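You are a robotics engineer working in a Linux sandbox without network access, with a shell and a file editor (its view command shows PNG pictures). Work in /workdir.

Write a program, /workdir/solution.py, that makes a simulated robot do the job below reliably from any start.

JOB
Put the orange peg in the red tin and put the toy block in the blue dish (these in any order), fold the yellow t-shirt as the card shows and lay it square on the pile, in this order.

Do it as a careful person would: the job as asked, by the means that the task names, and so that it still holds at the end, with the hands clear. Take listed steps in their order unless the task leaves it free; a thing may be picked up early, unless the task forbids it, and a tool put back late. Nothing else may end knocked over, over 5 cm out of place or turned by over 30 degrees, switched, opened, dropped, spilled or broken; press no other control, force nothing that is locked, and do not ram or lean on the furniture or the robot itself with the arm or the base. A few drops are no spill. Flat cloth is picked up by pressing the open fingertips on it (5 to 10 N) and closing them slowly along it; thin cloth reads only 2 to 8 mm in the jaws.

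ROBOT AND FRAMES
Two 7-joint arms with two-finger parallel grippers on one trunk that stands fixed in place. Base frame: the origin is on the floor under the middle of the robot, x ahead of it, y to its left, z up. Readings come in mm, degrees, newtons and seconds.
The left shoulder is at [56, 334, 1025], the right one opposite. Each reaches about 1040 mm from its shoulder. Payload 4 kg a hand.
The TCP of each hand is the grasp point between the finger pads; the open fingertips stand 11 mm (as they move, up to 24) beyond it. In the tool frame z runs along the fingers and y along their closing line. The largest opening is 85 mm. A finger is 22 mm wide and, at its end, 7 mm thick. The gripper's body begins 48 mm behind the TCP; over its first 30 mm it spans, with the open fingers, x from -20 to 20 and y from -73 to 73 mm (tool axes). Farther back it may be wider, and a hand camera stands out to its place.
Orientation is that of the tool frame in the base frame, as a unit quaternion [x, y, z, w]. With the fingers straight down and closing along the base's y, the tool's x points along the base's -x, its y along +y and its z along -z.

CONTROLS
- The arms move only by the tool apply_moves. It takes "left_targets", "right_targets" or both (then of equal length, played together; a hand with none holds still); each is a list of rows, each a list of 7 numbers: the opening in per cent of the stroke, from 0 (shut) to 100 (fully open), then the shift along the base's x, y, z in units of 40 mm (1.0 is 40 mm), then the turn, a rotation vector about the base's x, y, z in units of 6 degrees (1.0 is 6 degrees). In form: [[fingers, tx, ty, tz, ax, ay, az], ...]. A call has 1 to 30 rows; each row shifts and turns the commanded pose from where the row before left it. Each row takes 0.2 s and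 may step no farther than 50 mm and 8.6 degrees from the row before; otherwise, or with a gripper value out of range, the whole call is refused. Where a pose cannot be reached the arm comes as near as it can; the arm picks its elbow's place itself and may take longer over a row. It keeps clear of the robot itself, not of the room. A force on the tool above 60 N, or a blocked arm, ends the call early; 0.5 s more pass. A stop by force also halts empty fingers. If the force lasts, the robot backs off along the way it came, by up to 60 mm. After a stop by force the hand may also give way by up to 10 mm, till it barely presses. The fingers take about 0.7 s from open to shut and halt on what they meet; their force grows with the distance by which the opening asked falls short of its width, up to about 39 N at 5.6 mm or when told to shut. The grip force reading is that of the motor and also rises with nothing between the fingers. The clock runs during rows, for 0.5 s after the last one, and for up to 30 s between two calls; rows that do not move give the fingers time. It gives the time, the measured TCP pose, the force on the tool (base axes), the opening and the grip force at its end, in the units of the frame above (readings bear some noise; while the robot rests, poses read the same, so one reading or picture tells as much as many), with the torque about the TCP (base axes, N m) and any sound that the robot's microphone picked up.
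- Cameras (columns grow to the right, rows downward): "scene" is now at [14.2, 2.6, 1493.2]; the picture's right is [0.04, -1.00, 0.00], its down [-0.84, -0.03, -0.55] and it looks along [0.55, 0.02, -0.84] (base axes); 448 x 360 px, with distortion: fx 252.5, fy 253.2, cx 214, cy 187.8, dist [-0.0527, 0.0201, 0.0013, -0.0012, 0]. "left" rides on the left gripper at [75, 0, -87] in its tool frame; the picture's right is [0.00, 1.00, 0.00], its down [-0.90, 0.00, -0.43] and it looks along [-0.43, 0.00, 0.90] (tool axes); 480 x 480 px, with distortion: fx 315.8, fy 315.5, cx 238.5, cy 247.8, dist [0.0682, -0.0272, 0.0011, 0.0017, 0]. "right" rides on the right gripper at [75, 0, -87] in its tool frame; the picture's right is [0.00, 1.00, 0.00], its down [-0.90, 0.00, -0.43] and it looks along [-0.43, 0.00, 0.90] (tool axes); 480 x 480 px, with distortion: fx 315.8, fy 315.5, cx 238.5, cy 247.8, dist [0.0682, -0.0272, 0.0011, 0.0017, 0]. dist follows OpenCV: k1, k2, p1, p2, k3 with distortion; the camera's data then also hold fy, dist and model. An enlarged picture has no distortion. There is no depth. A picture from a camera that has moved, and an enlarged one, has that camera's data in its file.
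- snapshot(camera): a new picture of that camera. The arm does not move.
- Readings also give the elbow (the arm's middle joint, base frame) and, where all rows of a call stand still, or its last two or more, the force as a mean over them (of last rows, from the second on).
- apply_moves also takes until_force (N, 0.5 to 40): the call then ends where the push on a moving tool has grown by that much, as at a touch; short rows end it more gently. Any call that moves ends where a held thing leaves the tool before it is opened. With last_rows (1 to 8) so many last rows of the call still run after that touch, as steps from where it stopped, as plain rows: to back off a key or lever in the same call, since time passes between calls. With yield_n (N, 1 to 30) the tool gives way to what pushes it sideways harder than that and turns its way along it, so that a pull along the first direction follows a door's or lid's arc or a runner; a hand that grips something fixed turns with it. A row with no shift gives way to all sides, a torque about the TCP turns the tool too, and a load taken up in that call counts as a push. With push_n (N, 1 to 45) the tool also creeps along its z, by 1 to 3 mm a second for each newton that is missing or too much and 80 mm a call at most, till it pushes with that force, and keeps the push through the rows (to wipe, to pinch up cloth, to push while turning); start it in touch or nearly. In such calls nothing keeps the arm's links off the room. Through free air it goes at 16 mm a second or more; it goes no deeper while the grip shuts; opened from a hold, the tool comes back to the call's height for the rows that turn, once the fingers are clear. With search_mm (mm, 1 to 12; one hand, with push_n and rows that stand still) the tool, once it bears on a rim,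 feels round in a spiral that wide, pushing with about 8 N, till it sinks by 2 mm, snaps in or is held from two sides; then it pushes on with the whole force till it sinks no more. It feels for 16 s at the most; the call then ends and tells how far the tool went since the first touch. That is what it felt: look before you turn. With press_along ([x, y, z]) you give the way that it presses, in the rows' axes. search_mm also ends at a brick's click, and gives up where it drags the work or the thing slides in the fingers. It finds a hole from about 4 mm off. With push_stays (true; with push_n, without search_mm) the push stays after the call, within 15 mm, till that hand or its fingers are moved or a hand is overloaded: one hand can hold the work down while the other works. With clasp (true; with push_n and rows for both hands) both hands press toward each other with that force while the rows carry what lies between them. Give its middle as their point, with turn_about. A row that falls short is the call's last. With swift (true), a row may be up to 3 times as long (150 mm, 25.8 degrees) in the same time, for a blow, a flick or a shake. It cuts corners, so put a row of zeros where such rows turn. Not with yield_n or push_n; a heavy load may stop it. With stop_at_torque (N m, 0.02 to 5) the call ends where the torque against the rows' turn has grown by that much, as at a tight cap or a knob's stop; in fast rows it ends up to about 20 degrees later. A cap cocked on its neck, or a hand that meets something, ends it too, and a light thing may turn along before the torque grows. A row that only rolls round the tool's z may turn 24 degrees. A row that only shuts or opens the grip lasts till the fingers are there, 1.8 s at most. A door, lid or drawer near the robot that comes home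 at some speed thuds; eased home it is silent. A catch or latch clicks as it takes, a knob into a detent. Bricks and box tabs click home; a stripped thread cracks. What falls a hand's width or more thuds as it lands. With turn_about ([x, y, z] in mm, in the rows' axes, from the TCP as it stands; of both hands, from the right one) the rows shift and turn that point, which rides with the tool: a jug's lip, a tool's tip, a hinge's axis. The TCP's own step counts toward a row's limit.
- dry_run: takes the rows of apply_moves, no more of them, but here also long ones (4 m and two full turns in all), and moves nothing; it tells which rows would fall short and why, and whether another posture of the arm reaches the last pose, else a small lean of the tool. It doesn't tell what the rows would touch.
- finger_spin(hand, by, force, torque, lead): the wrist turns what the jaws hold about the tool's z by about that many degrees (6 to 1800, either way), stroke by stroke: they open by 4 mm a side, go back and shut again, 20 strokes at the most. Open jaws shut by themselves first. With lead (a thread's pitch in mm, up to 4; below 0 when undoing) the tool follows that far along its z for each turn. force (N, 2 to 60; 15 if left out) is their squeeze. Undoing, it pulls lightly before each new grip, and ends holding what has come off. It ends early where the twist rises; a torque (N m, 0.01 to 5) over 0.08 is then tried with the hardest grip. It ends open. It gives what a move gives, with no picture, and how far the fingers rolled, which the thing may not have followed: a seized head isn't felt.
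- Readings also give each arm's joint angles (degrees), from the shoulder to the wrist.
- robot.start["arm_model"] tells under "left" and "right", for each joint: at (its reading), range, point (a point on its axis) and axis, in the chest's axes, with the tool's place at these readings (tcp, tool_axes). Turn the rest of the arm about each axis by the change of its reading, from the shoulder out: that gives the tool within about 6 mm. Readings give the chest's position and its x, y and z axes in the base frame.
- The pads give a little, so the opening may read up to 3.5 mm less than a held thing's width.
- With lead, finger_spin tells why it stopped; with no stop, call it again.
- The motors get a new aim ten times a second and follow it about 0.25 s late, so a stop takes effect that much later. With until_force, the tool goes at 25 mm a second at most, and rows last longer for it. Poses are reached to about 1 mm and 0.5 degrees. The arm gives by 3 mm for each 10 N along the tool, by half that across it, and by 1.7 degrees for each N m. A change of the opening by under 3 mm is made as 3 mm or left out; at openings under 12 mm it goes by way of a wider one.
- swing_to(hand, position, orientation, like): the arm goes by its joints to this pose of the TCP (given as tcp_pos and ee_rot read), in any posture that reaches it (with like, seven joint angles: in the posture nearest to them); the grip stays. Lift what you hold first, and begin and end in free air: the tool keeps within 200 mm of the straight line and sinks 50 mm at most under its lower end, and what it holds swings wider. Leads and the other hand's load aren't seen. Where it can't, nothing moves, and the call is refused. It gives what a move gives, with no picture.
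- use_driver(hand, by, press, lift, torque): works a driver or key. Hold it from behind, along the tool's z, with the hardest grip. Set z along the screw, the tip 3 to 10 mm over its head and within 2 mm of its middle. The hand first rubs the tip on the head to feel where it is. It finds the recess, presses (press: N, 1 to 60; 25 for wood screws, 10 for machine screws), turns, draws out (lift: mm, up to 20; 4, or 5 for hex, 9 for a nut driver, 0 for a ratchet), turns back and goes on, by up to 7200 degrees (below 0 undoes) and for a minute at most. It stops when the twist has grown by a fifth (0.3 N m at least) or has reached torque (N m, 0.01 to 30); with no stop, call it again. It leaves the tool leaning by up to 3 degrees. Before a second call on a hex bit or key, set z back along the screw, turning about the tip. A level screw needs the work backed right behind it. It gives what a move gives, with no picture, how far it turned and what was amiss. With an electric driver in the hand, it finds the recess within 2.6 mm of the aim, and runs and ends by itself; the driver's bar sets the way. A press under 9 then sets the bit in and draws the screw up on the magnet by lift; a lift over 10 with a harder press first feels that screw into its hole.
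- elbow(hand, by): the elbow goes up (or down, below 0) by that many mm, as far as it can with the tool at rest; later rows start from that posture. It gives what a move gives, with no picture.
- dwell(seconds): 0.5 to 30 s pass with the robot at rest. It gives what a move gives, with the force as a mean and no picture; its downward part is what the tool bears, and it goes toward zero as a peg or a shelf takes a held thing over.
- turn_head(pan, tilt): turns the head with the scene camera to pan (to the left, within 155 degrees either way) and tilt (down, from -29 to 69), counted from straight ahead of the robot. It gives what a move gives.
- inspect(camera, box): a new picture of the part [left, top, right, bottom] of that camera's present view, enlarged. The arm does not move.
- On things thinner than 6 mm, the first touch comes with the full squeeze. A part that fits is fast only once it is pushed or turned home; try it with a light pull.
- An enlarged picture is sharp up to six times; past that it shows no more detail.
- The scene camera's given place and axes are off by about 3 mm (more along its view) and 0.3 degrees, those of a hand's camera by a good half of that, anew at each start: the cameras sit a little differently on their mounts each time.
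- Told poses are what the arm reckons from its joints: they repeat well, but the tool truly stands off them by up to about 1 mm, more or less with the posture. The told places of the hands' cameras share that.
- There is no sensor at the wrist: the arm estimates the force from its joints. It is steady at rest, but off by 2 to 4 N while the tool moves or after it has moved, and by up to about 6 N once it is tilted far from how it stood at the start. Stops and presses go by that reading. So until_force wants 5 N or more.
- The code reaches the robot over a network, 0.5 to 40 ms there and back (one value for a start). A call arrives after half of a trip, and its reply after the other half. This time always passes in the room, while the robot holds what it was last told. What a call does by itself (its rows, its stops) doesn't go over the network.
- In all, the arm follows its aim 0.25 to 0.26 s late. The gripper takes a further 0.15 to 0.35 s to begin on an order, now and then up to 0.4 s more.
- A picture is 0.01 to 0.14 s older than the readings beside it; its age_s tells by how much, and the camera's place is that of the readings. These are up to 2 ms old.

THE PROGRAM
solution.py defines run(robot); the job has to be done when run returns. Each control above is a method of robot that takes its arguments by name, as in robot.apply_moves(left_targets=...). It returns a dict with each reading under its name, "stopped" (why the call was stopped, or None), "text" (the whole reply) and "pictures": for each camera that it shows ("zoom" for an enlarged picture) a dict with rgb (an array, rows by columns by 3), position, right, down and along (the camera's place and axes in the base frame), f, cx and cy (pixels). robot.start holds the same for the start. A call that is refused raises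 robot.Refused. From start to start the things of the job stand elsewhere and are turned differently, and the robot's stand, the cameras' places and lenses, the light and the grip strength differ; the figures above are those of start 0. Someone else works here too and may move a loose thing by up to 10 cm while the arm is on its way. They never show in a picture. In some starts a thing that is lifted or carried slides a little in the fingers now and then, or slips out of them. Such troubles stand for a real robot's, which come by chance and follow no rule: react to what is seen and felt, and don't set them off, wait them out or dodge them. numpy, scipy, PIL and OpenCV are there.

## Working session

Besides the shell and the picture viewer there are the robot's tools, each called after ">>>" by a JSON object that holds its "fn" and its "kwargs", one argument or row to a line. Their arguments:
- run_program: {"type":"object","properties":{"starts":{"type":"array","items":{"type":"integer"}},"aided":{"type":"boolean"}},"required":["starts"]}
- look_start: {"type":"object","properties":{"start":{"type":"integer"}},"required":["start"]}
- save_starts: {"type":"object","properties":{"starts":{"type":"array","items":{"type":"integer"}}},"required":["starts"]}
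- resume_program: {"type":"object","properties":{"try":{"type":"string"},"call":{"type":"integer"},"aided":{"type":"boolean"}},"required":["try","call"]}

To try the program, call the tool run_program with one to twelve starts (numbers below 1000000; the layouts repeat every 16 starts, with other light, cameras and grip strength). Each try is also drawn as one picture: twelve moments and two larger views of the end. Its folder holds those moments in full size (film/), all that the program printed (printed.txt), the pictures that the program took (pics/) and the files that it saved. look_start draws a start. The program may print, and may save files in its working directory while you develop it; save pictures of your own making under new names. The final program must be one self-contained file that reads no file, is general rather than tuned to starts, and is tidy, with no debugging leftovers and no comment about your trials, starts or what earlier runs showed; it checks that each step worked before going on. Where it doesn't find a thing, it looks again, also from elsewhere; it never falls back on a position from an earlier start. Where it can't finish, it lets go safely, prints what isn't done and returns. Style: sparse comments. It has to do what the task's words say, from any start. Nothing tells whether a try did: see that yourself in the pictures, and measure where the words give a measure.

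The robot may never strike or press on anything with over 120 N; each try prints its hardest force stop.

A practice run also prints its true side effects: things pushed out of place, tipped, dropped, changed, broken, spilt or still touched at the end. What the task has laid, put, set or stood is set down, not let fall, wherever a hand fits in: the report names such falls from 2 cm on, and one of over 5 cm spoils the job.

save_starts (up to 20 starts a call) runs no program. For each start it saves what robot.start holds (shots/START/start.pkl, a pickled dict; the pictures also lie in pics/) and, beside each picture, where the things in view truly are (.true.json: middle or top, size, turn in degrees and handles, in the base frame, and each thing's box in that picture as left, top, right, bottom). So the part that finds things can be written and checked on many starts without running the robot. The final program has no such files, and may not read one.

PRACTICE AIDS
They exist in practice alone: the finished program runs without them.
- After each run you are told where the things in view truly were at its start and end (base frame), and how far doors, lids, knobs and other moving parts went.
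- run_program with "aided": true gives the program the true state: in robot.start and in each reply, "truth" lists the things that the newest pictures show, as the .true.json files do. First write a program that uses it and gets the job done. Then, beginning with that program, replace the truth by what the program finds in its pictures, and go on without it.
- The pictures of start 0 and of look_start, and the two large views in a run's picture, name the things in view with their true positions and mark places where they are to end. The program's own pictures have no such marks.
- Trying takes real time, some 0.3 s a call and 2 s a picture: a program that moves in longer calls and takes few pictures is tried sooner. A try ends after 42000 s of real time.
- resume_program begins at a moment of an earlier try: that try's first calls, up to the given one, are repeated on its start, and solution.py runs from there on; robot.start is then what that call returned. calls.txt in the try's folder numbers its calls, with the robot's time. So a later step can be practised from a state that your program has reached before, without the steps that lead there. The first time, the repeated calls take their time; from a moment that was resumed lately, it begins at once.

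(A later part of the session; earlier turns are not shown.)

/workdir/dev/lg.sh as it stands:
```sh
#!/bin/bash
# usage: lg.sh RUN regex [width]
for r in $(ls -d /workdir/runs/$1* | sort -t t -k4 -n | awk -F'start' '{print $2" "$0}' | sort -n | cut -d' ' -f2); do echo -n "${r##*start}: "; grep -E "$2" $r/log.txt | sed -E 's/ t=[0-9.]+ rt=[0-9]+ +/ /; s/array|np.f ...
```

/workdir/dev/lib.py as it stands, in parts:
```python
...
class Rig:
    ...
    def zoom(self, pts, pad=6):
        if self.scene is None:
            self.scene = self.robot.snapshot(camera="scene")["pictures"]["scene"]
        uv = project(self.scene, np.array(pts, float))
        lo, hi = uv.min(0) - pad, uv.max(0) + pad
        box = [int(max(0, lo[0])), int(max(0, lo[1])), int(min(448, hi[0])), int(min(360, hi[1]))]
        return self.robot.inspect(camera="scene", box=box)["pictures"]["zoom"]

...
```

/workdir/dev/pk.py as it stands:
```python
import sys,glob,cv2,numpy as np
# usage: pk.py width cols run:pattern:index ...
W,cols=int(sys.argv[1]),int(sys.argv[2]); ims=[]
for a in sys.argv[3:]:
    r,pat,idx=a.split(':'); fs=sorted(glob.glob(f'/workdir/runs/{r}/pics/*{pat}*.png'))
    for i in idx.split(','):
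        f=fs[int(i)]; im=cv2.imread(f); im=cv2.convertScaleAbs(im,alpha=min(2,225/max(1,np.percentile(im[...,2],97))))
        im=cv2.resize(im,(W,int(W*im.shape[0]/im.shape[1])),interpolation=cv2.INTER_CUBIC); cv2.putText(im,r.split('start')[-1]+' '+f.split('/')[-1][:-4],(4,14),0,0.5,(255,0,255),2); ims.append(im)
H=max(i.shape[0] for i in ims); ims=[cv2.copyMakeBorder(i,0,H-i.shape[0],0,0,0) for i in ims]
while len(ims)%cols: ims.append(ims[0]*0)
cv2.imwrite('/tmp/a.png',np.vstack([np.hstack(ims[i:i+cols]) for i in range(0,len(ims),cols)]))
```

>>> {"fn": "run_program", "kwargs": {
  "starts": [2,4,5,6,7,8,10,11,12,13,14,15]
}}

```text
start 2: the program ran to its end; ended at 273 s after 177 calls; force stops 0; side effects: none; picture: runs/017_start2/film.png
truly, at the start (base frame, mm): orange peg middle [471.0, 389.0, 748.0], turned 29.0 degrees; red tin top [655.0, 385.0, 744.0], turned -90.0 degrees; toy block middle [770.0, -219.0, 756.0], turned -109.0 degrees; blue dish top [695.0, -370.0, 744.0], turned -90.0 degrees; yellow t-shirt middle [641.0, 57.0, 742.0], its own corners (two of the hem, then the upper outer ends) [[442.0, 216.0, 742.0], [430.0, -85.0, 742.0], [732.0, -177.0, 743.0], [751.0, 283.0, 743.0]], the middle of its top edge [821.0, 50.0, 742.0], 100% lying open; red tin middle [655.0, 385.0, 760.0], turned -90.0 degrees; folded green t-shirt middle [531.0, -330.0, 791.0], turned -90.0 degrees; folded cream t-shirt middle [532.0, -325.0, 770.0], turned -89.0 degrees; folded blue t-shirt middle [527.0, -331.0, 750.0], turned -91.0 degrees; blue dish middle [695.0, -370.0, 750.0], turned -90.0 degrees
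truly, at the end (base frame, mm): orange peg middle [659.0, 384.0, 752.0], turned 9.0 degrees; red tin top [655.0, 385.0, 744.0], turned -90.0 degrees; toy block middle [698.0, -372.0, 760.0], turned -94.0 degrees; blue dish top [695.0, -370.0, 744.0], turned -90.0 degrees; yellow t-shirt middle [509.0, -333.0, 827.0], its own corners (two of the hem, then the upper outer ends) [[552.0, -329.0, 835.0], [613.0, -386.0, 813.0], [498.0, -282.0, 826.0], [498.0, -361.0, 831.0]], the middle of its top edge [593.0, -331.0, 808.0], 23% lying open; folded green t-shirt middle [531.0, -330.0, 791.0], turned -90.0 degrees; folded cream t-shirt middle [532.0, -325.0, 770.0], turned -89.0 degrees; folded blue t-shirt middle [527.0, -331.0, 750.0], turned -91.0 degrees; red tin middle [655.0, 385.0, 760.0], turned -90.0 degrees; blue dish middle [695.0, -370.0, 750.0], turned -90.0 degrees

start 4: the program ran to its end; ended at 268 s after 177 calls; force stops 0; side effects: none; picture: runs/017_start4/film.png
truly, at the start (base frame, mm): orange peg middle [518.0, 287.0, 748.0], turned 12.0 degrees; red tin top [655.0, 385.0, 744.0], turned -90.0 degrees; toy block middle [693.0, -256.0, 756.0], turned 173.0 degrees; blue dish top [695.0, -370.0, 744.0], turned -90.0 degrees; yellow t-shirt middle [616.0, 59.0, 742.0], its own corners (two of the hem, then the upper outer ends) [[406.0, 203.0, 742.0], [416.0, -98.0, 742.0], [725.0, -167.0, 743.0], [709.0, 293.0, 743.0]], the middle of its top edge [796.0, 65.0, 742.0], 100% lying open; folded green t-shirt middle [531.0, -330.0, 791.0], turned -90.0 degrees; red tin middle [655.0, 385.0, 760.0], turned -90.0 degrees; folded cream t-shirt middle [532.0, -325.0, 770.0], turned -89.0 degrees; folded blue t-shirt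 middle [527.0, -331.0, 750.0], turned -91.0 degrees
truly, at the end (base frame, mm): orange peg middle [659.0, 382.0, 752.0], turned 8.0 degrees; red tin top [655.0, 385.0, 744.0], turned -90.0 degrees; toy block middle [701.0, -372.0, 760.0], turned 87.0 degrees; blue dish top [695.0, -370.0, 744.0], turned -90.0 degrees; yellow t-shirt middle [524.0, -337.0, 815.0], its own corners (two of the hem, then the upper outer ends) [[603.0, -313.0, 821.0], [611.0, -365.0, 814.0], [533.0, -293.0, 810.0], [535.0, -389.0, 820.0]], the middle of its top edge [613.0, -334.0, 820.0], 27% lying open; folded green t-shirt middle [531.0, -330.0, 791.0], turned -90.0 degrees; folded cream t-shirt middle [532.0, -325.0, 770.0], turned -89.0 degrees; folded blue t-shirt middle [527.0, -331.0, 750.0], turned -91.0 degrees; red tin middle [655.0, 385.0, 760.0], turned -90.0 degrees; blue dish middle [695.0, -370.0, 750.0], turned -90.0 degrees

start 5: the program crashed; ended at 245 s after 165 calls; force stops 0; side effects: kt tee is still touched; picture: runs/017_start5/film.png
truly, at the start (base frame, mm): orange peg middle [545.0, 478.0, 748.0], turned -103.0 degrees; red tin top [655.0, 385.0, 744.0], turned -90.0 degrees; toy block middle [713.0, -223.0, 756.0], turned 2.0 degrees; blue dish top [695.0, -370.0, 744.0], turned -90.0 degrees; yellow t-shirt middle [629.0, 51.0, 742.0], its own corners (two of the hem, then the upper outer ends) [[437.0, 217.0, 742.0], [412.0, -83.0, 742.0], [711.0, -187.0, 743.0], [748.0, 272.0, 743.0]], the middle of its top edge [808.0, 36.0, 742.0], 100% lying open; folded green t-shirt middle [530.0, -330.0, 791.0], turned -90.0 degrees; folded cream t-shirt middle [532.0, -325.0, 770.0], turned -89.0 degrees; folded blue t-shirt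 middle [527.0, -331.0, 750.0], turned -91.0 degrees; red tin middle [655.0, 385.0, 760.0], turned -90.0 degrees; blue dish middle [695.0, -370.0, 750.0], turned -90.0 degrees
truly, at the end (base frame, mm): orange peg middle [660.0, 387.0, 752.0], turned -178.0 degrees; red tin top [655.0, 385.0, 744.0], turned -90.0 degrees; toy block middle [697.0, -370.0, 760.0], turned -3.0 degrees; blue dish top [695.0, -370.0, 744.0], turned -90.0 degrees; yellow t-shirt middle [522.0, 28.0, 763.0], its own corners (two of the hem, then the upper outer ends) [[454.0, 80.0, 836.0], [440.0, -21.0, 747.0], [485.0, 70.0, 761.0], [505.0, -21.0, 747.0]], the middle of its top edge [429.0, 24.0, 742.0], 25% lying open; folded green t-shirt middle [530.0, -330.0, 791.0], turned -90.0 degrees; folded cream t-shirt middle [532.0, -325.0, 770.0], turned -89.0 degrees; folded blue t-shirt middle [527.0, -331.0, 750.0], turned -91.0 degrees; red tin middle [655.0, 385.0, 760.0], turned -90.0 degrees; blue dish middle [695.0, -370.0, 750.0], turned -90.0 degrees
Traceback (most recent call last):
  File "solution.py", line 900, in run
    note(rig, f"top {turn_on_to_pile(rig, middle - 60 * X, pile)}")
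                     ~~~~~~~~~~~~~~~^^^^^^^^^^^^^^^^^^^^^^^^^^^^
  File "solution.py", line 833, in turn_on_to_pile
    follow([both(fold, box.axis, -drop * np.cos(a), TABLE + 5 + 0.95 * drop * np.sin(a), a / np.pi, tilt * (1 - a / 2))
    ~~~~~~^^^^^^^^^^^^^^^^^^^^^^^^^^^^^^^^^^^^^^^^^^^^^^^^^^^^^^^^^^^^^^^^^^^^^^^^^^^^^^^^^^^^^^^^^^^^^^^^^^^^^^^^^^^^^
  File "solution.py", line 828, in follow
    rig.go({hand: [pose[hand] for pose in poses] for hand in SIDE}, 25)
    ~~~~~~^^^^^^^^^^^^^^^^^^^^^^^^^^^^^^^^^^^^^^^^^^^^^^^^^^^^^^^^^^^^^
  File "solution.py", line 122, in go
    raise Trouble("an arm could not make its move")
<run_path>.Trouble: an arm could not make its move

start 6: the program ran to its end; ended at 267 s after 177 calls; force stops 0; side effects: none; picture: runs/017_start6/film.png
truly, at the start (base frame, mm): orange peg middle [560.0, 444.0, 748.0], turned 9.0 degrees; red tin top [655.0, 335.0, 744.0], turned -90.0 degrees; toy block middle [776.0, -267.0, 756.0], turned 148.0 degrees; blue dish top [695.0, -420.0, 744.0], turned -90.0 degrees; yellow t-shirt middle [625.0, -10.0, 742.0], its own corners (two of the hem, then the upper outer ends) [[420.0, 141.0, 742.0], [420.0, -161.0, 743.0], [726.0, -240.0, 743.0], [726.0, 220.0, 743.0]], the middle of its top edge [805.0, -10.0, 742.0], 100% lying open; folded green t-shirt middle [530.0, -380.0, 791.0], turned -90.0 degrees; folded cream t-shirt middle [532.0, -375.0, 770.0], turned -89.0 degrees; folded blue t-shirt middle [527.0, -381.0, 750.0], turned -91.0 degrees; red tin middle [655.0, 335.0, 760.0], turned -90.0 degrees; blue dish middle [695.0, -420.0, 750.0], turned -90.0 degrees
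truly, at the end (base frame, mm): orange peg middle [655.0, 333.0, 752.0], turned 4.0 degrees; red tin top [655.0, 335.0, 744.0], turned -90.0 degrees; toy block middle [699.0, -421.0, 760.0], turned 173.0 degrees; blue dish top [695.0, -420.0, 744.0], turned -90.0 degrees; yellow t-shirt middle [501.0, -330.0, 798.0], its own corners (two of the hem, then the upper outer ends) [[625.0, -367.0, 815.0], [629.0, -422.0, 818.0], [501.0, -257.0, 776.0], [408.0, -304.0, 772.0]], the middle of its top edge [431.0, -221.0, 742.0], 36% lying open; folded green t-shirt middle [530.0, -380.0, 791.0], turned -90.0 degrees; folded cream t-shirt middle [532.0, -375.0, 770.0], turned -89.0 degrees; folded blue t-shirt middle [527.0, -381.0, 750.0], turned -91.0 degrees; blue dish middle [695.0, -420.0, 750.0], turned -90.0 degrees; red tin middle [655.0, 335.0, 760.0], turned -90.0 degrees

start 7: the program ran to its end; ended at 271 s after 177 calls; force stops 0; side effects: none; picture: runs/017_start7/film.png
truly, at the start (base frame, mm): orange peg middle [493.0, 303.0, 748.0], turned -118.0 degrees; red tin top [614.0, 363.0, 744.0], turned 75.0 degrees; toy block middle [586.0, -161.0, 756.0], turned 158.0 degrees; blue dish top [695.0, -370.0, 744.0], turned -90.0 degrees; yellow t-shirt middle [625.0, 40.0, 742.0], its own corners (two of the hem, then the upper outer ends) [[420.0, 191.0, 742.0], [420.0, -111.0, 743.0], [726.0, -190.0, 743.0], [726.0, 270.0, 743.0]], the middle of its top edge [805.0, 40.0, 742.0], 100% lying open; folded green t-shirt middle [530.0, -330.0, 791.0], turned -90.0 degrees; folded cream t-shirt middle [532.0, -325.0, 770.0], turned -89.0 degrees; folded blue t-shirt middle [527.0, -331.0, 750.0], turned -91.0 degrees; red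 tin middle [614.0, 363.0, 760.0], turned 75.0 degrees; blue dish middle [695.0, -370.0, 750.0], turned -90.0 degrees
truly, at the end (base frame, mm): orange peg middle [619.0, 362.0, 752.0], turned 180.0 degrees; red tin top [614.0, 363.0, 744.0], turned 75.0 degrees; toy block middle [701.0, -370.0, 760.0], turned 177.0 degrees; blue dish top [695.0, -370.0, 744.0], turned -90.0 degrees; yellow t-shirt middle [515.0, -295.0, 821.0], its own corners (two of the hem, then the upper outer ends) [[598.0, -297.0, 809.0], [559.0, -272.0, 802.0], [496.0, -265.0, 811.0], [520.0, -363.0, 833.0]], the middle of its top edge [587.0, -335.0, 809.0], 23% lying open; folded green t-shirt middle [530.0, -330.0, 791.0], turned -90.0 degrees; folded cream t-shirt middle [532.0, -325.0, 770.0], turned -89.0 degrees; folded blue t-shirt middle [527.0, -331.0, 750.0], turned -91.0 degrees; red tin middle [614.0, 363.0, 760.0], turned 75.0 degrees; blue dish middle [695.0, -370.0, 750.0], turned -90.0 degrees

start 8: the program crashed; ended at 225 s after 149 calls; force stops 0; side effects: none; picture: runs/017_start8/film.png
truly, at the start (base frame, mm): orange peg middle [476.0, 276.0, 748.0], turned -175.0 degrees; red tin top [655.0, 335.0, 744.0], turned -90.0 degrees; toy block middle [749.0, -312.0, 756.0], turned 1.0 degrees; blue dish top [695.0, -420.0, 744.0], turned -90.0 degrees; yellow t-shirt middle [625.0, -10.0, 742.0], its own corners (two of the hem, then the upper outer ends) [[420.0, 141.0, 742.0], [420.0, -161.0, 743.0], [726.0, -240.0, 743.0], [726.0, 220.0, 743.0]], the middle of its top edge [805.0, -10.0, 742.0], 100% lying open; red tin middle [655.0, 335.0, 760.0], turned -90.0 degrees; folded green t-shirt middle [531.0, -380.0, 791.0],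 turned -90.0 degrees; folded cream t-shirt middle [532.0, -375.0, 770.0], turned -89.0 degrees; folded blue t-shirt middle [527.0, -381.0, 750.0], turned -91.0 degrees
truly, at the end (base frame, mm): orange peg middle [659.0, 333.0, 752.0], turned -177.0 degrees; red tin top [655.0, 335.0, 744.0], turned -90.0 degrees; toy block middle [699.0, -421.0, 760.0], turned 82.0 degrees; blue dish top [695.0, -420.0, 744.0], turned -90.0 degrees; yellow t-shirt middle [551.0, 1.0, 748.0], its own corners (two of the hem, then the upper outer ends) [[739.0, 25.0, 753.0], [738.0, -57.0, 756.0], [456.0, 52.0, 763.0], [458.0, -42.0, 754.0]], the middle of its top edge [384.0, 8.0, 732.0], 53% lying open; red tin middle [655.0, 335.0, 760.0], turned -90.0 degrees; folding card middle [971.0, -43.0, 873.0], turned -79.0 degrees; folded green t-shirt middle [531.0, -380.0, 791.0], turned -90.0 degrees; folded cream t-shirt middle [532.0, -375.0, 770.0], turned -89.0 degrees; folded blue t-shirt middle [527.0, -381.0, 750.0], turned -91.0 degrees; blue dish middle [695.0, -420.0, 750.0], turned -90.0 degrees
Traceback (most recent call last):
  File "solution.py", line 896, in run
    note(rig, f"hem {fold_hem(rig, middle, edge)}")
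                     ~~~~~~~~^^^^^^^^^^^^^^^^^^^
  File "solution.py", line 788, in fold_hem
    take(rig, pinches, False)
    ~~~~^^^^^^^^^^^^^^^^^^^^^
  File "solution.py", line 617, in take
    rig.travel({hand: (p.held() + Z * 90 - 40 * level(p.rot().apply(Z)), p.rot()) for hand, p in pinches.items()},
    ~~~~~~~~~~^^^^^^^^^^^^^^^^^^^^^^^^^^^^^^^^^^^^^^^^^^^^^^^^^^^^^^^^^^^^^^^^^^^^^^^^^^^^^^^^^^^^^^^^^^^^^^^^^^^^
  File "solution.py", line 144, in travel
    self.go(paths)
    ~~~~~~~^^^^^^^
  File "solution.py", line 122, in go
    raise Trouble("an arm could not make its move")
<run_path>.Trouble: an arm could not make its move

start 10: the program ran to its end; ended at 281 s after 190 calls; force stops 0; side effects: none; picture: runs/017_start10/film.png
truly, at the start (base frame, mm): orange peg middle [478.0, 402.0, 748.0], turned 177.0 degrees; red tin top [655.0, 285.0, 744.0], turned -90.0 degrees; toy block middle [766.0, -326.0, 756.0], turned 104.0 degrees; blue dish top [695.0, -470.0, 744.0], turned -90.0 degrees; yellow t-shirt middle [639.0, -38.0, 742.0], its own corners (two of the hem, then the upper outer ends) [[437.0, 116.0, 742.0], [431.0, -185.0, 742.0], [735.0, -270.0, 743.0], [744.0, 190.0, 743.0]], the middle of its top edge [819.0, -42.0, 742.0], 100% lying open; folded green t-shirt middle [530.0, -430.0, 791.0], turned -90.0 degrees; folded cream t-shirt middle [532.0, -425.0, 770.0], turned -89.0 degrees; folded blue t-shirt middle [527.0, -431.0, 750.0], turned -91.0 degrees; blue dish middle [695.0, -470.0, 750.0], turned -90.0 degrees; red tin middle [655.0, 285.0, 760.0], turned -90.0 degrees
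truly, at the end (base frame, mm): orange peg middle [658.0, 285.0, 752.0], turned 171.0 degrees; red tin top [655.0, 285.0, 744.0], turned -90.0 degrees; toy block middle [700.0, -471.0, 760.0], turned 78.0 degrees; blue dish top [695.0, -470.0, 744.0], turned -90.0 degrees; yellow t-shirt middle [525.0, -440.0, 814.0], its own corners (two of the hem, then the upper outer ends) [[614.0, -397.0, 821.0], [609.0, -476.0, 813.0], [538.0, -392.0, 811.0], [522.0, -500.0, 820.0]], the middle of its top edge [612.0, -451.0, 818.0], 27% lying open; folded green t-shirt middle [530.0, -430.0, 791.0], turned -90.0 degrees; folded cream t-shirt middle [532.0, -425.0, 770.0], turned -89.0 degrees; folded blue t-shirt middle [527.0, -431.0, 750.0], turned -91.0 degrees; blue dish middle [695.0, -470.0, 750.0], turned -90.0 degrees; red tin middle [655.0, 285.0, 760.0], turned -90.0 degrees

start 11: the program ran to its end; ended at 265 s after 177 calls; force stops 0; side effects: none; picture: runs/017_start11/film.png
truly, at the start (base frame, mm): orange peg middle [473.0, 322.0, 748.0], turned -24.0 degrees; red tin top [655.0, 385.0, 744.0], turned -90.0 degrees; toy block middle [561.0, -155.0, 756.0], turned -71.0 degrees; blue dish top [770.0, -289.0, 744.0], turned 100.0 degrees; yellow t-shirt middle [625.0, 40.0, 742.0], its own corners (two of the hem, then the upper outer ends) [[420.0, 191.0, 742.0], [420.0, -111.0, 743.0], [726.0, -190.0, 743.0], [726.0, 270.0, 743.0]], the middle of its top edge [805.0, 40.0, 742.0], 100% lying open; folded green t-shirt middle [531.0, -330.0, 791.0], turned -90.0 degrees; folded cream t-shirt middle [532.0, -325.0, 770.0], turned -89.0 degrees; folded blue t-shirt middle [527.0, -331.0, 750.0], turned -91.0 degrees;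 blue dish middle [770.0, -289.0, 750.0], turned 100.0 degrees; red tin middle [655.0, 385.0, 760.0], turned -90.0 degrees
truly, at the end (base frame, mm): orange peg middle [657.0, 385.0, 752.0], turned 7.0 degrees; red tin top [655.0, 385.0, 744.0], turned -90.0 degrees; toy block middle [773.0, -291.0, 760.0], turned -87.0 degrees; blue dish top [770.0, -289.0, 744.0], turned 100.0 degrees; yellow t-shirt middle [511.0, -363.0, 819.0], its own corners (two of the hem, then the upper outer ends) [[608.0, -300.0, 825.0], [597.0, -375.0, 815.0], [489.0, -320.0, 823.0], [524.0, -406.0, 829.0]], the middle of its top edge [551.0, -394.0, 835.0], 28% lying open; folded green t-shirt middle [531.0, -330.0, 791.0], turned -90.0 degrees; folded cream t-shirt middle [532.0, -325.0, 770.0], turned -89.0 degrees; folded blue t-shirt middle [527.0, -331.0, 750.0], turned -91.0 degrees; red tin middle [655.0, 385.0, 760.0], turned -90.0 degrees

start 12: the program ran to its end; ended at 281 s after 177 calls; force stops 0; side effects: none; picture: runs/017_start12/film.png
truly, at the start (base frame, mm): orange peg middle [522.0, 347.0, 748.0], turned -69.0 degrees; red tin top [655.0, 385.0, 744.0], turned -90.0 degrees; toy block middle [722.0, -219.0, 756.0], turned 92.0 degrees; blue dish top [744.0, -325.0, 744.0], turned -180.0 degrees; yellow t-shirt middle [624.0, 67.0, 742.0], its own corners (two of the hem, then the upper outer ends) [[416.0, 213.0, 742.0], [422.0, -88.0, 742.0], [730.0, -161.0, 743.0], [720.0, 299.0, 743.0]], the middle of its top edge [804.0, 71.0, 742.0], 100% lying open; red tin middle [655.0, 385.0, 760.0], turned -90.0 degrees; folded green t-shirt middle [546.0, -338.0, 791.0], turned -86.0 degrees; folded cream t-shirt middle [546.0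, -330.0, 770.0], turned -85.0 degrees; folded blue t-shirt middle [542.0, -338.0, 750.0], turned -87.0 degrees
truly, at the end (base frame, mm): orange peg middle [654.0, 381.0, 752.0], turned 1.0 degrees; red tin top [655.0, 385.0, 744.0], turned -90.0 degrees; toy block middle [747.0, -327.0, 760.0], turned -179.0 degrees; blue dish top [744.0, -325.0, 744.0], turned -180.0 degrees; yellow t-shirt middle [530.0, -326.0, 822.0], its own corners (two of the hem, then the upper outer ends) [[615.0, -310.0, 819.0], [521.0, -266.0, 812.0], [507.0, -301.0, 827.0], [537.0, -388.0, 810.0]], the middle of its top edge [622.0, -331.0, 804.0], 24% lying open; folded green t-shirt middle [546.0, -338.0, 791.0], turned -86.0 degrees; folded cream t-shirt middle [546.0, -330.0, 770.0], turned -85.0 degrees; folded blue t-shirt middle [542.0, -338.0, 750.0], turned -87.0 degrees; red tin middle [655.0, 385.0, 760.0], turned -90.0 degrees

start 13: the program ran to its end; ended at 269 s after 177 calls; force stops 0; side effects: none; picture: runs/017_start13/film.png
truly, at the start (base frame, mm): orange peg middle [599.0, 328.0, 748.0], turned 24.0 degrees; red tin top [568.0, 482.0, 744.0], turned -106.0 degrees; toy block middle [725.0, -205.0, 756.0], turned 108.0 degrees; blue dish top [695.0, -320.0, 744.0], turned -90.0 degrees; yellow t-shirt middle [625.0, 90.0, 742.0], its own corners (two of the hem, then the upper outer ends) [[420.0, 241.0, 742.0], [420.0, -61.0, 743.0], [726.0, -140.0, 743.0], [726.0, 320.0, 743.0]], the middle of its top edge [805.0, 90.0, 742.0], 100% lying open; red tin middle [568.0, 482.0, 760.0], turned -106.0 degrees; folded green t-shirt middle [531.0, -280.0, 791.0], turned -90.0 degrees; folded cream t-shirt middle [532.0, -275.0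, 770.0], turned -89.0 degrees; folded blue t-shirt middle [527.0, -281.0, 750.0], turned -91.0 degrees; blue dish middle [695.0, -320.0, 750.0], turned -90.0 degrees
truly, at the end (base frame, mm): orange peg middle [571.0, 481.0, 752.0], turned 15.0 degrees; red tin top [568.0, 482.0, 744.0], turned -106.0 degrees; toy block middle [704.0, -319.0, 760.0], turned -179.0 degrees; blue dish top [695.0, -320.0, 744.0], turned -90.0 degrees; yellow t-shirt middle [523.0, -275.0, 822.0], its own corners (two of the hem, then the upper outer ends) [[606.0, -263.0, 819.0], [593.0, -296.0, 809.0], [546.0, -230.0, 829.0], [503.0, -313.0, 835.0]], the middle of its top edge [589.0, -276.0, 817.0], 24% lying open; red tin middle [568.0, 482.0, 760.0], turned -106.0 degrees; folded green t-shirt middle [531.0, -280.0, 791.0], turned -90.0 degrees; folded cream t-shirt middle [532.0, -275.0, 770.0], turned -89.0 degrees; folded blue t-shirt middle [527.0, -281.0, 750.0], turned -91.0 degrees; blue dish middle [695.0, -320.0, 750.0], turned -90.0 degrees

start 14: the program ran to its end; ended at 270 s after 177 calls; force stops 0; side effects: none; picture: runs/017_start14/film.png
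truly, at the start (base frame, mm): orange peg middle [550.0, 394.0, 748.0], turned -68.0 degrees; red tin top [655.0, 435.0, 744.0], turned -90.0 degrees; toy block middle [727.0, -188.0, 756.0], turned 77.0 degrees; blue dish top [695.0, -320.0, 744.0], turned -90.0 degrees; yellow t-shirt middle [622.0, 119.0, 742.0], its own corners (two of the hem, then the upper outer ends) [[415.0, 267.0, 742.0], [419.0, -34.0, 742.0], [726.0, -110.0, 743.0], [720.0, 350.0, 743.0]], the middle of its top edge [802.0, 121.0, 742.0], 100% lying open; folded green t-shirt middle [530.0, -280.0, 791.0], turned -90.0 degrees; folded cream t-shirt middle [532.0, -275.0, 770.0], turned -89.0 degrees; folded blue t-shirt middle [527.0, -281.0, 750.0], turned -91.0 degrees; blue dish middle [695.0, -320.0, 750.0], turned -90.0 degrees; red tin middle [655.0, 435.0, 760.0], turned -90.0 degrees
truly, at the end (base frame, mm): orange peg middle [655.0, 432.0, 752.0], turned 6.0 degrees; red tin top [655.0, 435.0, 744.0], turned -90.0 degrees; toy block middle [702.0, -320.0, 760.0], turned 91.0 degrees; blue dish top [695.0, -320.0, 744.0], turned -90.0 degrees; yellow t-shirt middle [498.0, -219.0, 795.0], its own corners (two of the hem, then the upper outer ends) [[605.0, -260.0, 810.0], [616.0, -324.0, 817.0], [500.0, -154.0, 773.0], [423.0, -164.0, 776.0]], the middle of its top edge [434.0, -107.0, 742.0], 36% lying open; red tin middle [655.0, 435.0, 760.0], turned -90.0 degrees; folded green t-shirt middle [530.0, -280.0, 791.0], turned -90.0 degrees; folded cream t-shirt middle [532.0, -275.0, 770.0], turned -89.0 degrees; folded blue t-shirt middle [527.0, -281.0, 750.0], turned -91.0 degrees; blue dish middle [695.0, -320.0, 750.0], turned -90.0 degrees

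start 15: the program ran to its end; ended at 281 s after 190 calls; force stops 0; side effects: none; picture: runs/017_start15/film.png
truly, at the start (base frame, mm): orange peg middle [517.0, 438.0, 748.0], turned 131.0 degrees; red tin top [655.0, 385.0, 744.0], turned -90.0 degrees; toy block middle [728.0, -273.0, 756.0], turned -43.0 degrees; blue dish top [695.0, -370.0, 744.0], turned -90.0 degrees; yellow t-shirt middle [633.0, 57.0, 742.0], its own corners (two of the hem, then the upper outer ends) [[441.0, 224.0, 742.0], [416.0, -76.0, 742.0], [714.0, -180.0, 743.0], [752.0, 279.0, 743.0]], the middle of its top edge [812.0, 43.0, 742.0], 100% lying open; red tin middle [655.0, 385.0, 760.0], turned -90.0 degrees; folded green t-shirt middle [530.0, -330.0, 791.0], turned -90.0 degrees; folded cream t-shirt middle [532.0, -325.0, 770.0], turned -89.0 degrees; folded blue t-shirt middle [527.0, -331.0, 750.0], turned -91.0 degrees; blue dish middle [695.0, -370.0, 750.0], turned -90.0 degrees
truly, at the end (base frame, mm): orange peg middle [660.0, 383.0, 752.0], turned -177.0 degrees; red tin top [655.0, 385.0, 744.0], turned -90.0 degrees; toy block middle [700.0, -369.0, 760.0], turned -93.0 degrees; blue dish top [695.0, -370.0, 744.0], turned -90.0 degrees; yellow t-shirt middle [499.0, -270.0, 796.0], its own corners (two of the hem, then the upper outer ends) [[609.0, -327.0, 811.0], [605.0, -384.0, 808.0], [507.0, -202.0, 755.0], [413.0, -248.0, 766.0]], the middle of its top edge [455.0, -167.0, 742.0], 33% lying open; folded green t-shirt middle [530.0, -330.0, 791.0], turned -90.0 degrees; folded cream t-shirt middle [532.0, -325.0, 770.0], turned -89.0 degrees; folded blue t-shirt middle [527.0, -331.0, 750.0], turned -91.0 degrees;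 red tin middle [655.0, 385.0, 760.0], turned -90.0 degrees; blue dish middle [695.0, -370.0, 750.0], turned -90.0 degrees
```

```bash
cd /workdir; dev/lg.sh 017 'MISS|slid|left the|reach|meet' 330; python3 dev/grid.py 017 zoom -1 6 300
```

```text
2: 
4: 
5: !! q-12, 36, -27, 110, -38, 33, 123, 2, 36, -17, 105, -44, 37, 125 STOP stopped in row 6 right hand: the held thing left the tool; the commanded pose is now the measured | l 484, 81, 859 F-1 w2.0 | r 487, -22, 859 F-2 w0.0;
6: 
7: 
8: !! right hand out of reach, approached as far as the arm can: row 3 row 3: joint 4 at its end 1 is at the shoulder; short by 12.0 mm and 0.0 degrees q0, 91, -86, 145, -64, -117, 129, 50, 42, 6, 144, -34, -38, 76 | l 414, 159, 749 F2 w14.5 | r 421, -154, 748 F-1 w14.5;!! left hand out of reach, approached as far as the arm can: r
10: 
11: 
12: 
13: 
14: 
15: 
```

View /tmp/a.png

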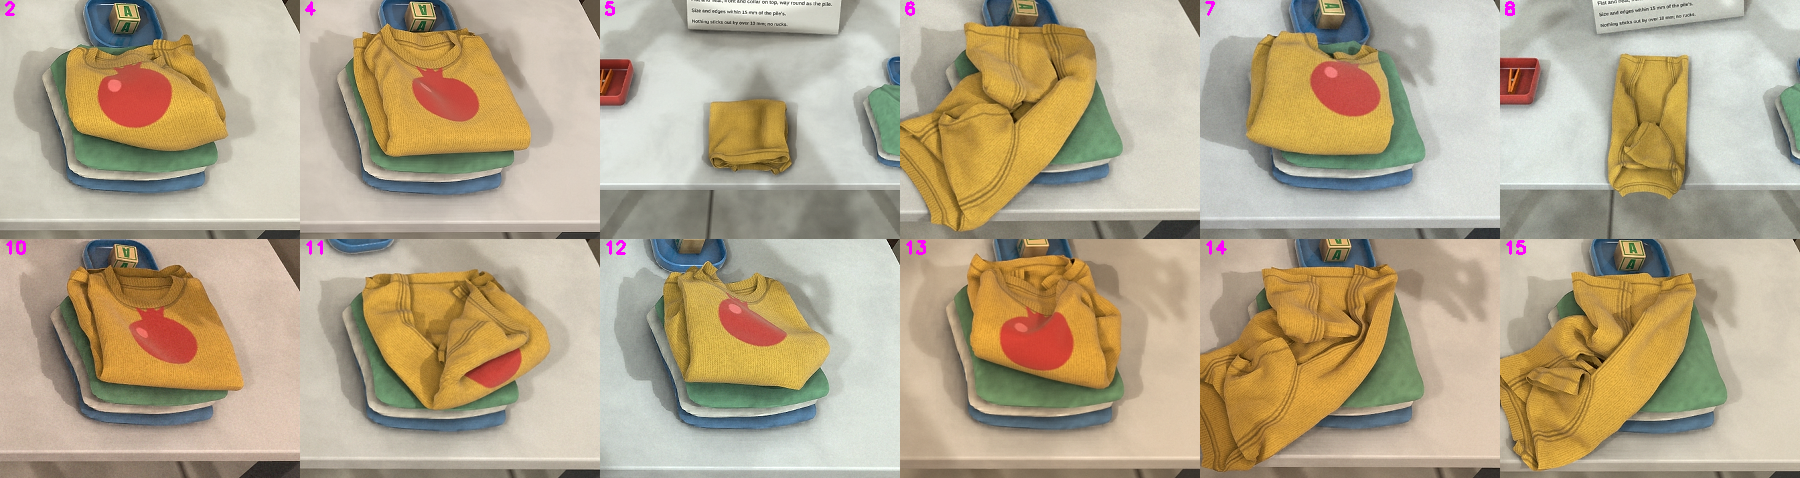

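```bash
cd /workdir; python3 - <<'E'
import glob,cv2,numpy as np
rows=[]
for s in (2,4,5,6,7,8,10,11,12,13,14,15):
    fs=sorted(glob.glob(f'runs/017_start{s}/pics/*zoom.png')); k=len(fs)-(1 if s not in(5,8) else 0)+(1 if s==8 else 0)
    col=[]
    for f in (fs[k-7],fs[k-2],fs[min(k-1,len(fs)-1)]):
        im=cv2.imread(f); h,w=im.shape[:2]; im=im[int(.1*h):int(.95*h)] if f==fs[k-7] else im[int(.1*h):int(.95*h),int(.25*w):int(.75*w)]
        im=cv2.convertScaleAbs(im,alpha=min(2,225/np.percentile(im[...,2],97))); im=cv2.resize(im,(290 if f==fs[k-7] else 145,200),interpolation=cv2.INTER_AREA); col.append(im)
    im=np.hstack(col); cv2.putText(im,str(s),(4,14),0,0.55,(255,0,255),2); rows.append(im)
cv2.imwrite('/tmp/a.png',np.vstack([np.hstack(rows[i:i+3]) for i in range(0,12,3)]))
E
dev/lg.sh 017 '^(strip|bundle|pile)' 300 x; dev/lg.sh 017 '^(down|shut)' 5000 | awk -F';' '{split($1,a,":"); print a[1], $(NF-2), $(NF-1)}'
```

```text
2: pile 527.75, -333.5 , 801.01, 1., 0., 0., 197.99, 181.99 ;strip 563.86, 14.71, 746. , 1. , -0.02, 0. , 383.47, 177.00 ;bundle 505.5, 22.5, 750. , 1., 0., 0., 213.0, 187.0 ;
4: pile 529. , -334.75, 795.72, 1., 0., 0., 199.0, 182.0 ;strip 557.83, 13.38, 746. , 1. , 0.06, 0. , 378.13, 160.02 ;bundle 499.47, 16.2 , 750. , 1. , 0.05, 0. , 203.83, 171.09 ;
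5: pile 528.25, -329.25, 799.88, 1., 0., 0., 199.0, 182.0 ;strip 553.64, 29.75, 746. , 1. , 0.04, 0. , 380.03, 181.00 ;bundle 506.27, 33.92, 750. , 1. , 0.04, 0. , 186.83, 187.20 ;
6: pile 528. , -380.75, 801.03, 1., 0., 0., 198.0, 181.0 ;strip 574.09, -0.9 , 746. , 1. , -0.01, 0. , 400.90, 161.52 ;bundle 523.61, 2.27, 750. , 1. , 0.03, 0. , 191.98, 175.09 ;
7: pile 528.75, -330.75, 804.07, 1., 0., 0., 198.0, 181.0 ;strip 566.77, 37.1 , 746. , 1. , -0.05, 0. , 386.88, 166.83 ;bundle 508.67, 42.7 , 750. , 1. , -0.05, 0. , 202.77, 175.44 ;
8: pile 529.3 , -382.09, 795.07, 1. , 0.01, 0. , 200.0, 183.0 ;strip 564.78, 3.57, 746. , 1. , -0.07, 0. , 386.88, 180.03 ;
10: pile 528.87, -431.56, 803.87, 1. , 0.01, 0. , 198.48, 181.26 ;strip 572., -22., 746., 1., 0., 0., 396.0, 170.0 ;bundle 513.07, -21.88, 750. , 1. , 0.01, 0. , 209.72, 176.71 ;
11: pile 528.57, -333.6 , 803.64, 1. , 0.01, 0. , 198.0, 182.0 ;strip 570.5, 22.5, 746. , 1., 0., 0., 399.0, 177.0 ;bundle 521.5, 24. , 750. , 1., 0., 0., 203.0, 192.0 ;
12: pile 545.77, -340.75, 797.31, 1. , 0.06, 0. , 198.98, 183.13 ;strip 566.91, 17.24, 746. , 1. , -0.02, 0. , 390.14, 188.56 ;bundle 520.05, 21.68, 750. , 1. , -0.07, 0. , 205.04, 195.00 ;
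13: pile 529.36, -280.54, 800.36, 1. , 0.01, 0. , 200.53, 182.36 ;strip 577.36, 74.2 , 746. , 1. , 0.05, 0. , 393.24, 157.62 ;bundle 523.63, 80.21, 750. , 1. , 0.06, 0. , 197.92, 169.71 ;
14: pile 527.84, -280.44, 803.14, 1. , 0.01, 0. , 195.64, 178.89 ;strip 570.92, 75. , 746. , 1. , -0.01, 0. , 397.17, 165.68 ;bundle 521.82, 74.09, 750. , 1. , 0.03, 0. , 194.03, 177.96 ;
15: pile 527.35, -330.99, 802.14, 1. , 0.01, 0. , 197.58, 180.26 ;strip 571.24, 21.26, 746. , 1. , 0.02, 0. , 384.83, 158.65 ;bundle 517.81, 24.97, 750. , 1. , 0.01, 0. , 186.45, 172.92 ;
2 down | l 416, 73, 751 F4 w36.7 | r 429, -35, 751 F4 w37.7 shut | l 433, 66, 748 F7 w2.0 | r 446, -27, 750 F11 w5.1
4 down | l 412, 55, 748 F0 w45.1 | r 420, -37, 752 F7 w45.1 shut | l 402, 58, 747 F10 w22.3 | r 439, -26, 752 F8 w4.1
5 down | l 422, 85, 751 F6 w29.3 | r 420, -30, 751 F9 w29.3 shut | l 435, 80, 750 F7 w2.0 | r 432, -24, 750 F7 w0.9
6 down | l 428, 51, 755 F9 w37.1 | r 434, -55, 755 F9 w37.8 shut | l 446, 45, 750 F8 w3.2 | r 452, -47, 749 F10 w3.8
7 down | l 433, 97, 752 F3 w37.7 | r 419, -4, 751 F4 w36.5 shut | l 450, 90, 751 F9 w8.4 | r 436, 1, 751 F8 w3.6
8 down | r 502, -183, 741 F10 w31.7 shut | r 496, -169, 742 F7 w2.6
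10 down | l 423, 22, 751 F5 w36.7 | r 422, -66, 751 F3 w37.6 shut | l 440, 15, 750 F10 w5.6 | r 440, -59, 748 F8 w2.9
11 down | l 436, 89, 751 F8 w37.6 | r 436, -40, 751 F6 w36.7 shut | l 454, 82, 749 F6 w3.3 | r 453, -33, 752 F8 w4.8
12 down | l 451, 81, 751 F4 w37.1 | r 431, -19, 751 F8 w38.1 shut | l 472, 78, 750 F6 w3.5 | r 449, -18, 748 F6 w2.6
13 down | l 428, 119, 751 F7 w38.0 | r 450, 27, 752 F2 w37.2 shut | l 444, 110, 750 F7 w7.2 | r 464, 38, 752 F8 w3.6
14 down | l 436, 121, 751 F7 w37.2 | r 440, 18, 752 F5 w37.2 shut | l 453, 114, 750 F6 w3.6 | r 457, 25, 750 F8 w3.6
15 down | l 435, 68, 751 F6 w37.3 | r 434, -29, 752 F4 w37.3 shut | l 451, 62, 750 F11 w6.9 | r 451, -22, 752 F10 w3.3
```

View /tmp/a.png

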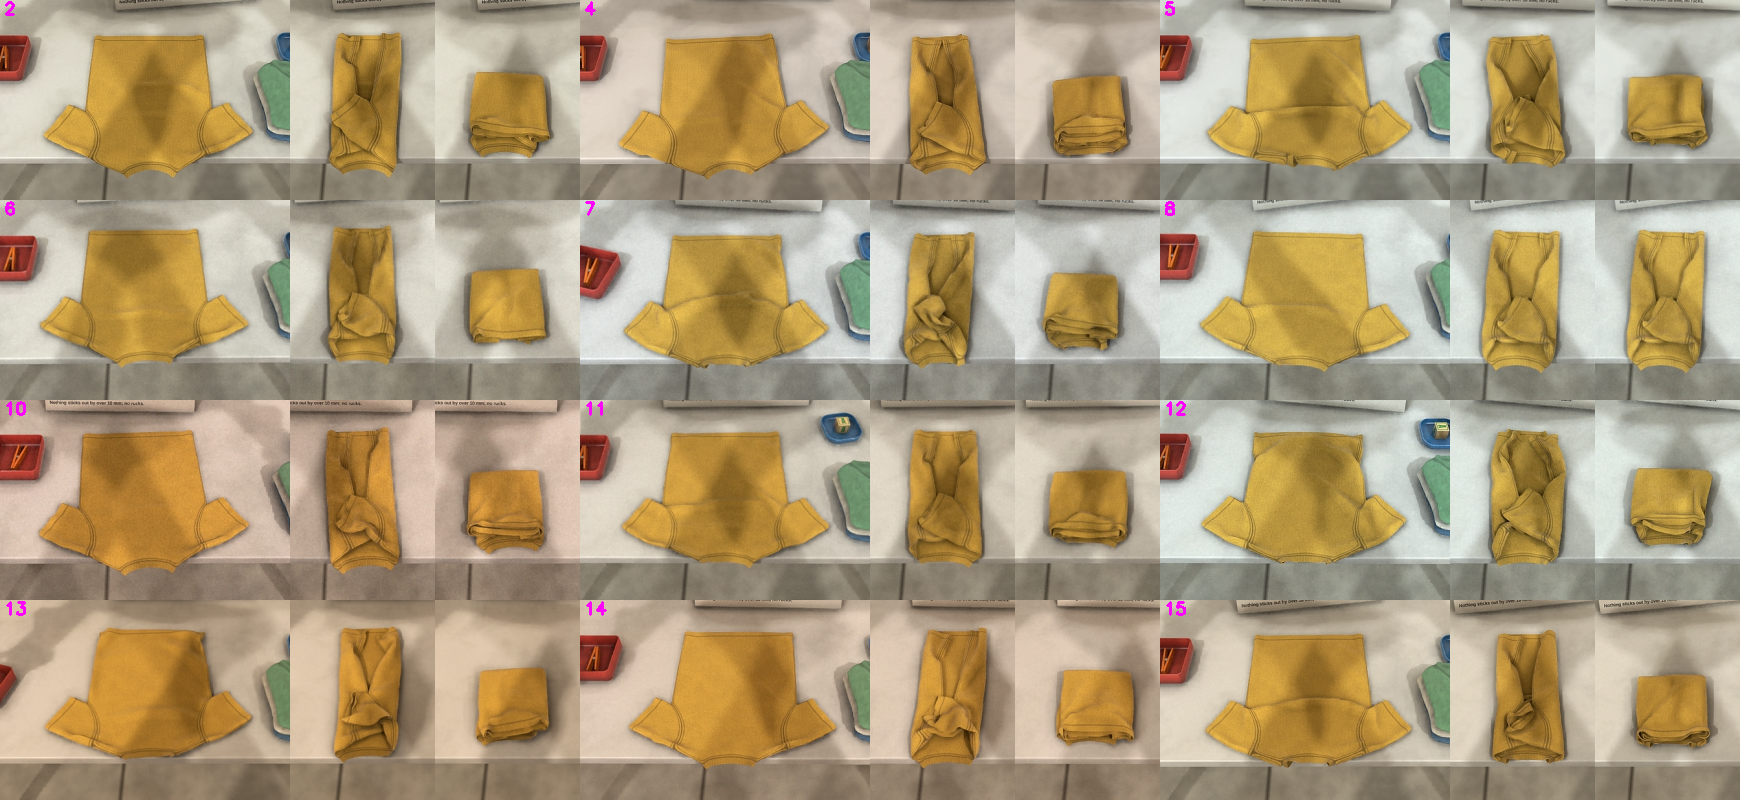

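```bash
cd /workdir; python3 dev/pk.py 400 4 017_start4:right:-5,-4,-2,-1 017_start10:right:-5,-4,-2,-1; dev/lg.sh '017_start*[40]' '^(laid|end|hang)' 700
```

```text
4: hang | l 777, 157, 1095 F1 w3.6 | r 778, -120, 1096 F0 w3.1;hang | l 442, -300, 987 F0 w3.6 | r 441, -375, 986 F0 w3.6;laid | l 599, -301, 819 F2 w3.6 | r 598, -375, 818 F2 w3.1;end 538.35, -335.4 , 805.72, 1. , 0.01, 0. , 192.43, 179.89 | r 529, -425, 918 F0 w14.4;
10: hang | l 783, 111, 1092 F1 w3.2 | r 782, -161, 1092 F2 w3.2;hang | l 439, -395, 1008 F0 w2.3 | r 439, -468, 1009 F1 w2.3;laid | l 606, -393, 825 F0 w2.3 | r 608, -467, 824 F3 w2.3;end 534.04, -438.84, 813.87, 1. , 0.01, 0. , 203.12, 178.79 | r 529, -521, 917 F0 w13.7;
14: hang | l 787, 206, 1085 F-1 w2.9 | r 788, -63, 1085 F0 w3.2;hang | l 447, -238, 993 F-1 w3.2 | r 446, -328, 994 F1 w3.2;laid | l 601, -241, 824 F-1 w3.2 | r 601, -326, 824 F2 w3.2;end 531.55, -257.85, 813.14, 0.95, -0.32, 0. , 229.89, 156.84 | r 528, -371, 918 F2 w14.4;
```

View /tmp/a.png

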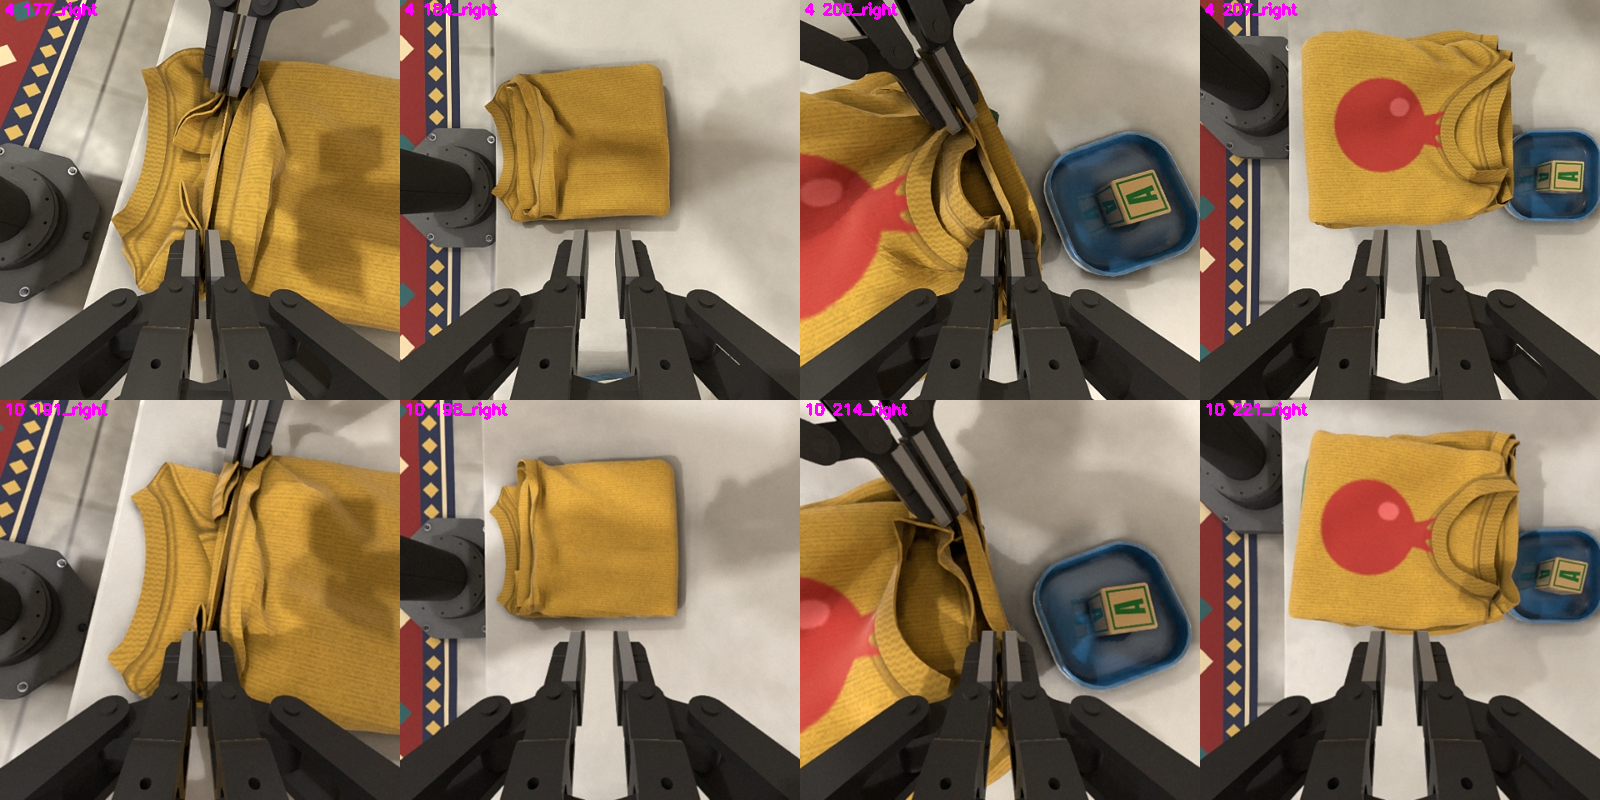

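```bash
cd /workdir; dev/lg.sh '017_start1[05]' '^(picked|set|!!)' 900 | sed -E 's/q[-0-9, ]+STOP stopped in row [0-9]+ [a-z]+ hand://g; s/the force on the tool changed by as much as was asked; the commanded//g'; for s in 10 15; do ls runs/017_start$s/pics | grep png | sed -n 5,26p | sed 's/.png//' | tr '\n' ' '; echo; done; python3 dev/grid.py 017_start2,017_start5,017_start7,017_start10,017_start14,017_start15 scene 1 6 300 0.25,0.2,0.75,0.8
```

```text
10: picked | l 478, 399, 842 F0 w19.3;!!   | l 659, 284, 750 F1 w19.3;set STOP stopped in row 11 left hand:  | l 659, 284, 750 F1 w19.3;picked | r 765, -327, 841 F0 w0.0;picked | r 671, -341, 844 F0 w32.0;!!   | r 700, -471, 753 F2 w32.0;set STOP stopped in row 12 right hand:  | r 700, -471, 753 F2 w32.0;
15: picked | l 520, 438, 842 F-1 w0.0;picked | l 463, 416, 841 F0 w19.1;!!   | l 660, 383, 749 F0 w19.1;set STOP stopped in row 13 left hand:  | l 660, 383, 749 F0 w19.1;picked | r 728, -273, 844 F0 w32.0;!!   | r 700, -369, 753 F1 w32.0;set STOP stopped in row 12 right hand:  | r 700, -369, 753 F1 w32.0;
009_zoom 010_zoom 011_zoom 013_left 017_left 025_left 035_left 036_left 039_zoom 040_zoom 042_right 046_right 054_zoom 055_zoom 058_right 061_right 070_right 080_right 081_right 083_right 085_right 088_zoom 
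009_zoom 010_zoom 011_zoom 013_left 017_left 025_zoom 026_zoom 029_left 032_left 041_left 051_left 052_left 055_zoom 056_zoom 058_right 062_right 070_right 080_right 081_right 084_right 086_right 088_zoom 
```

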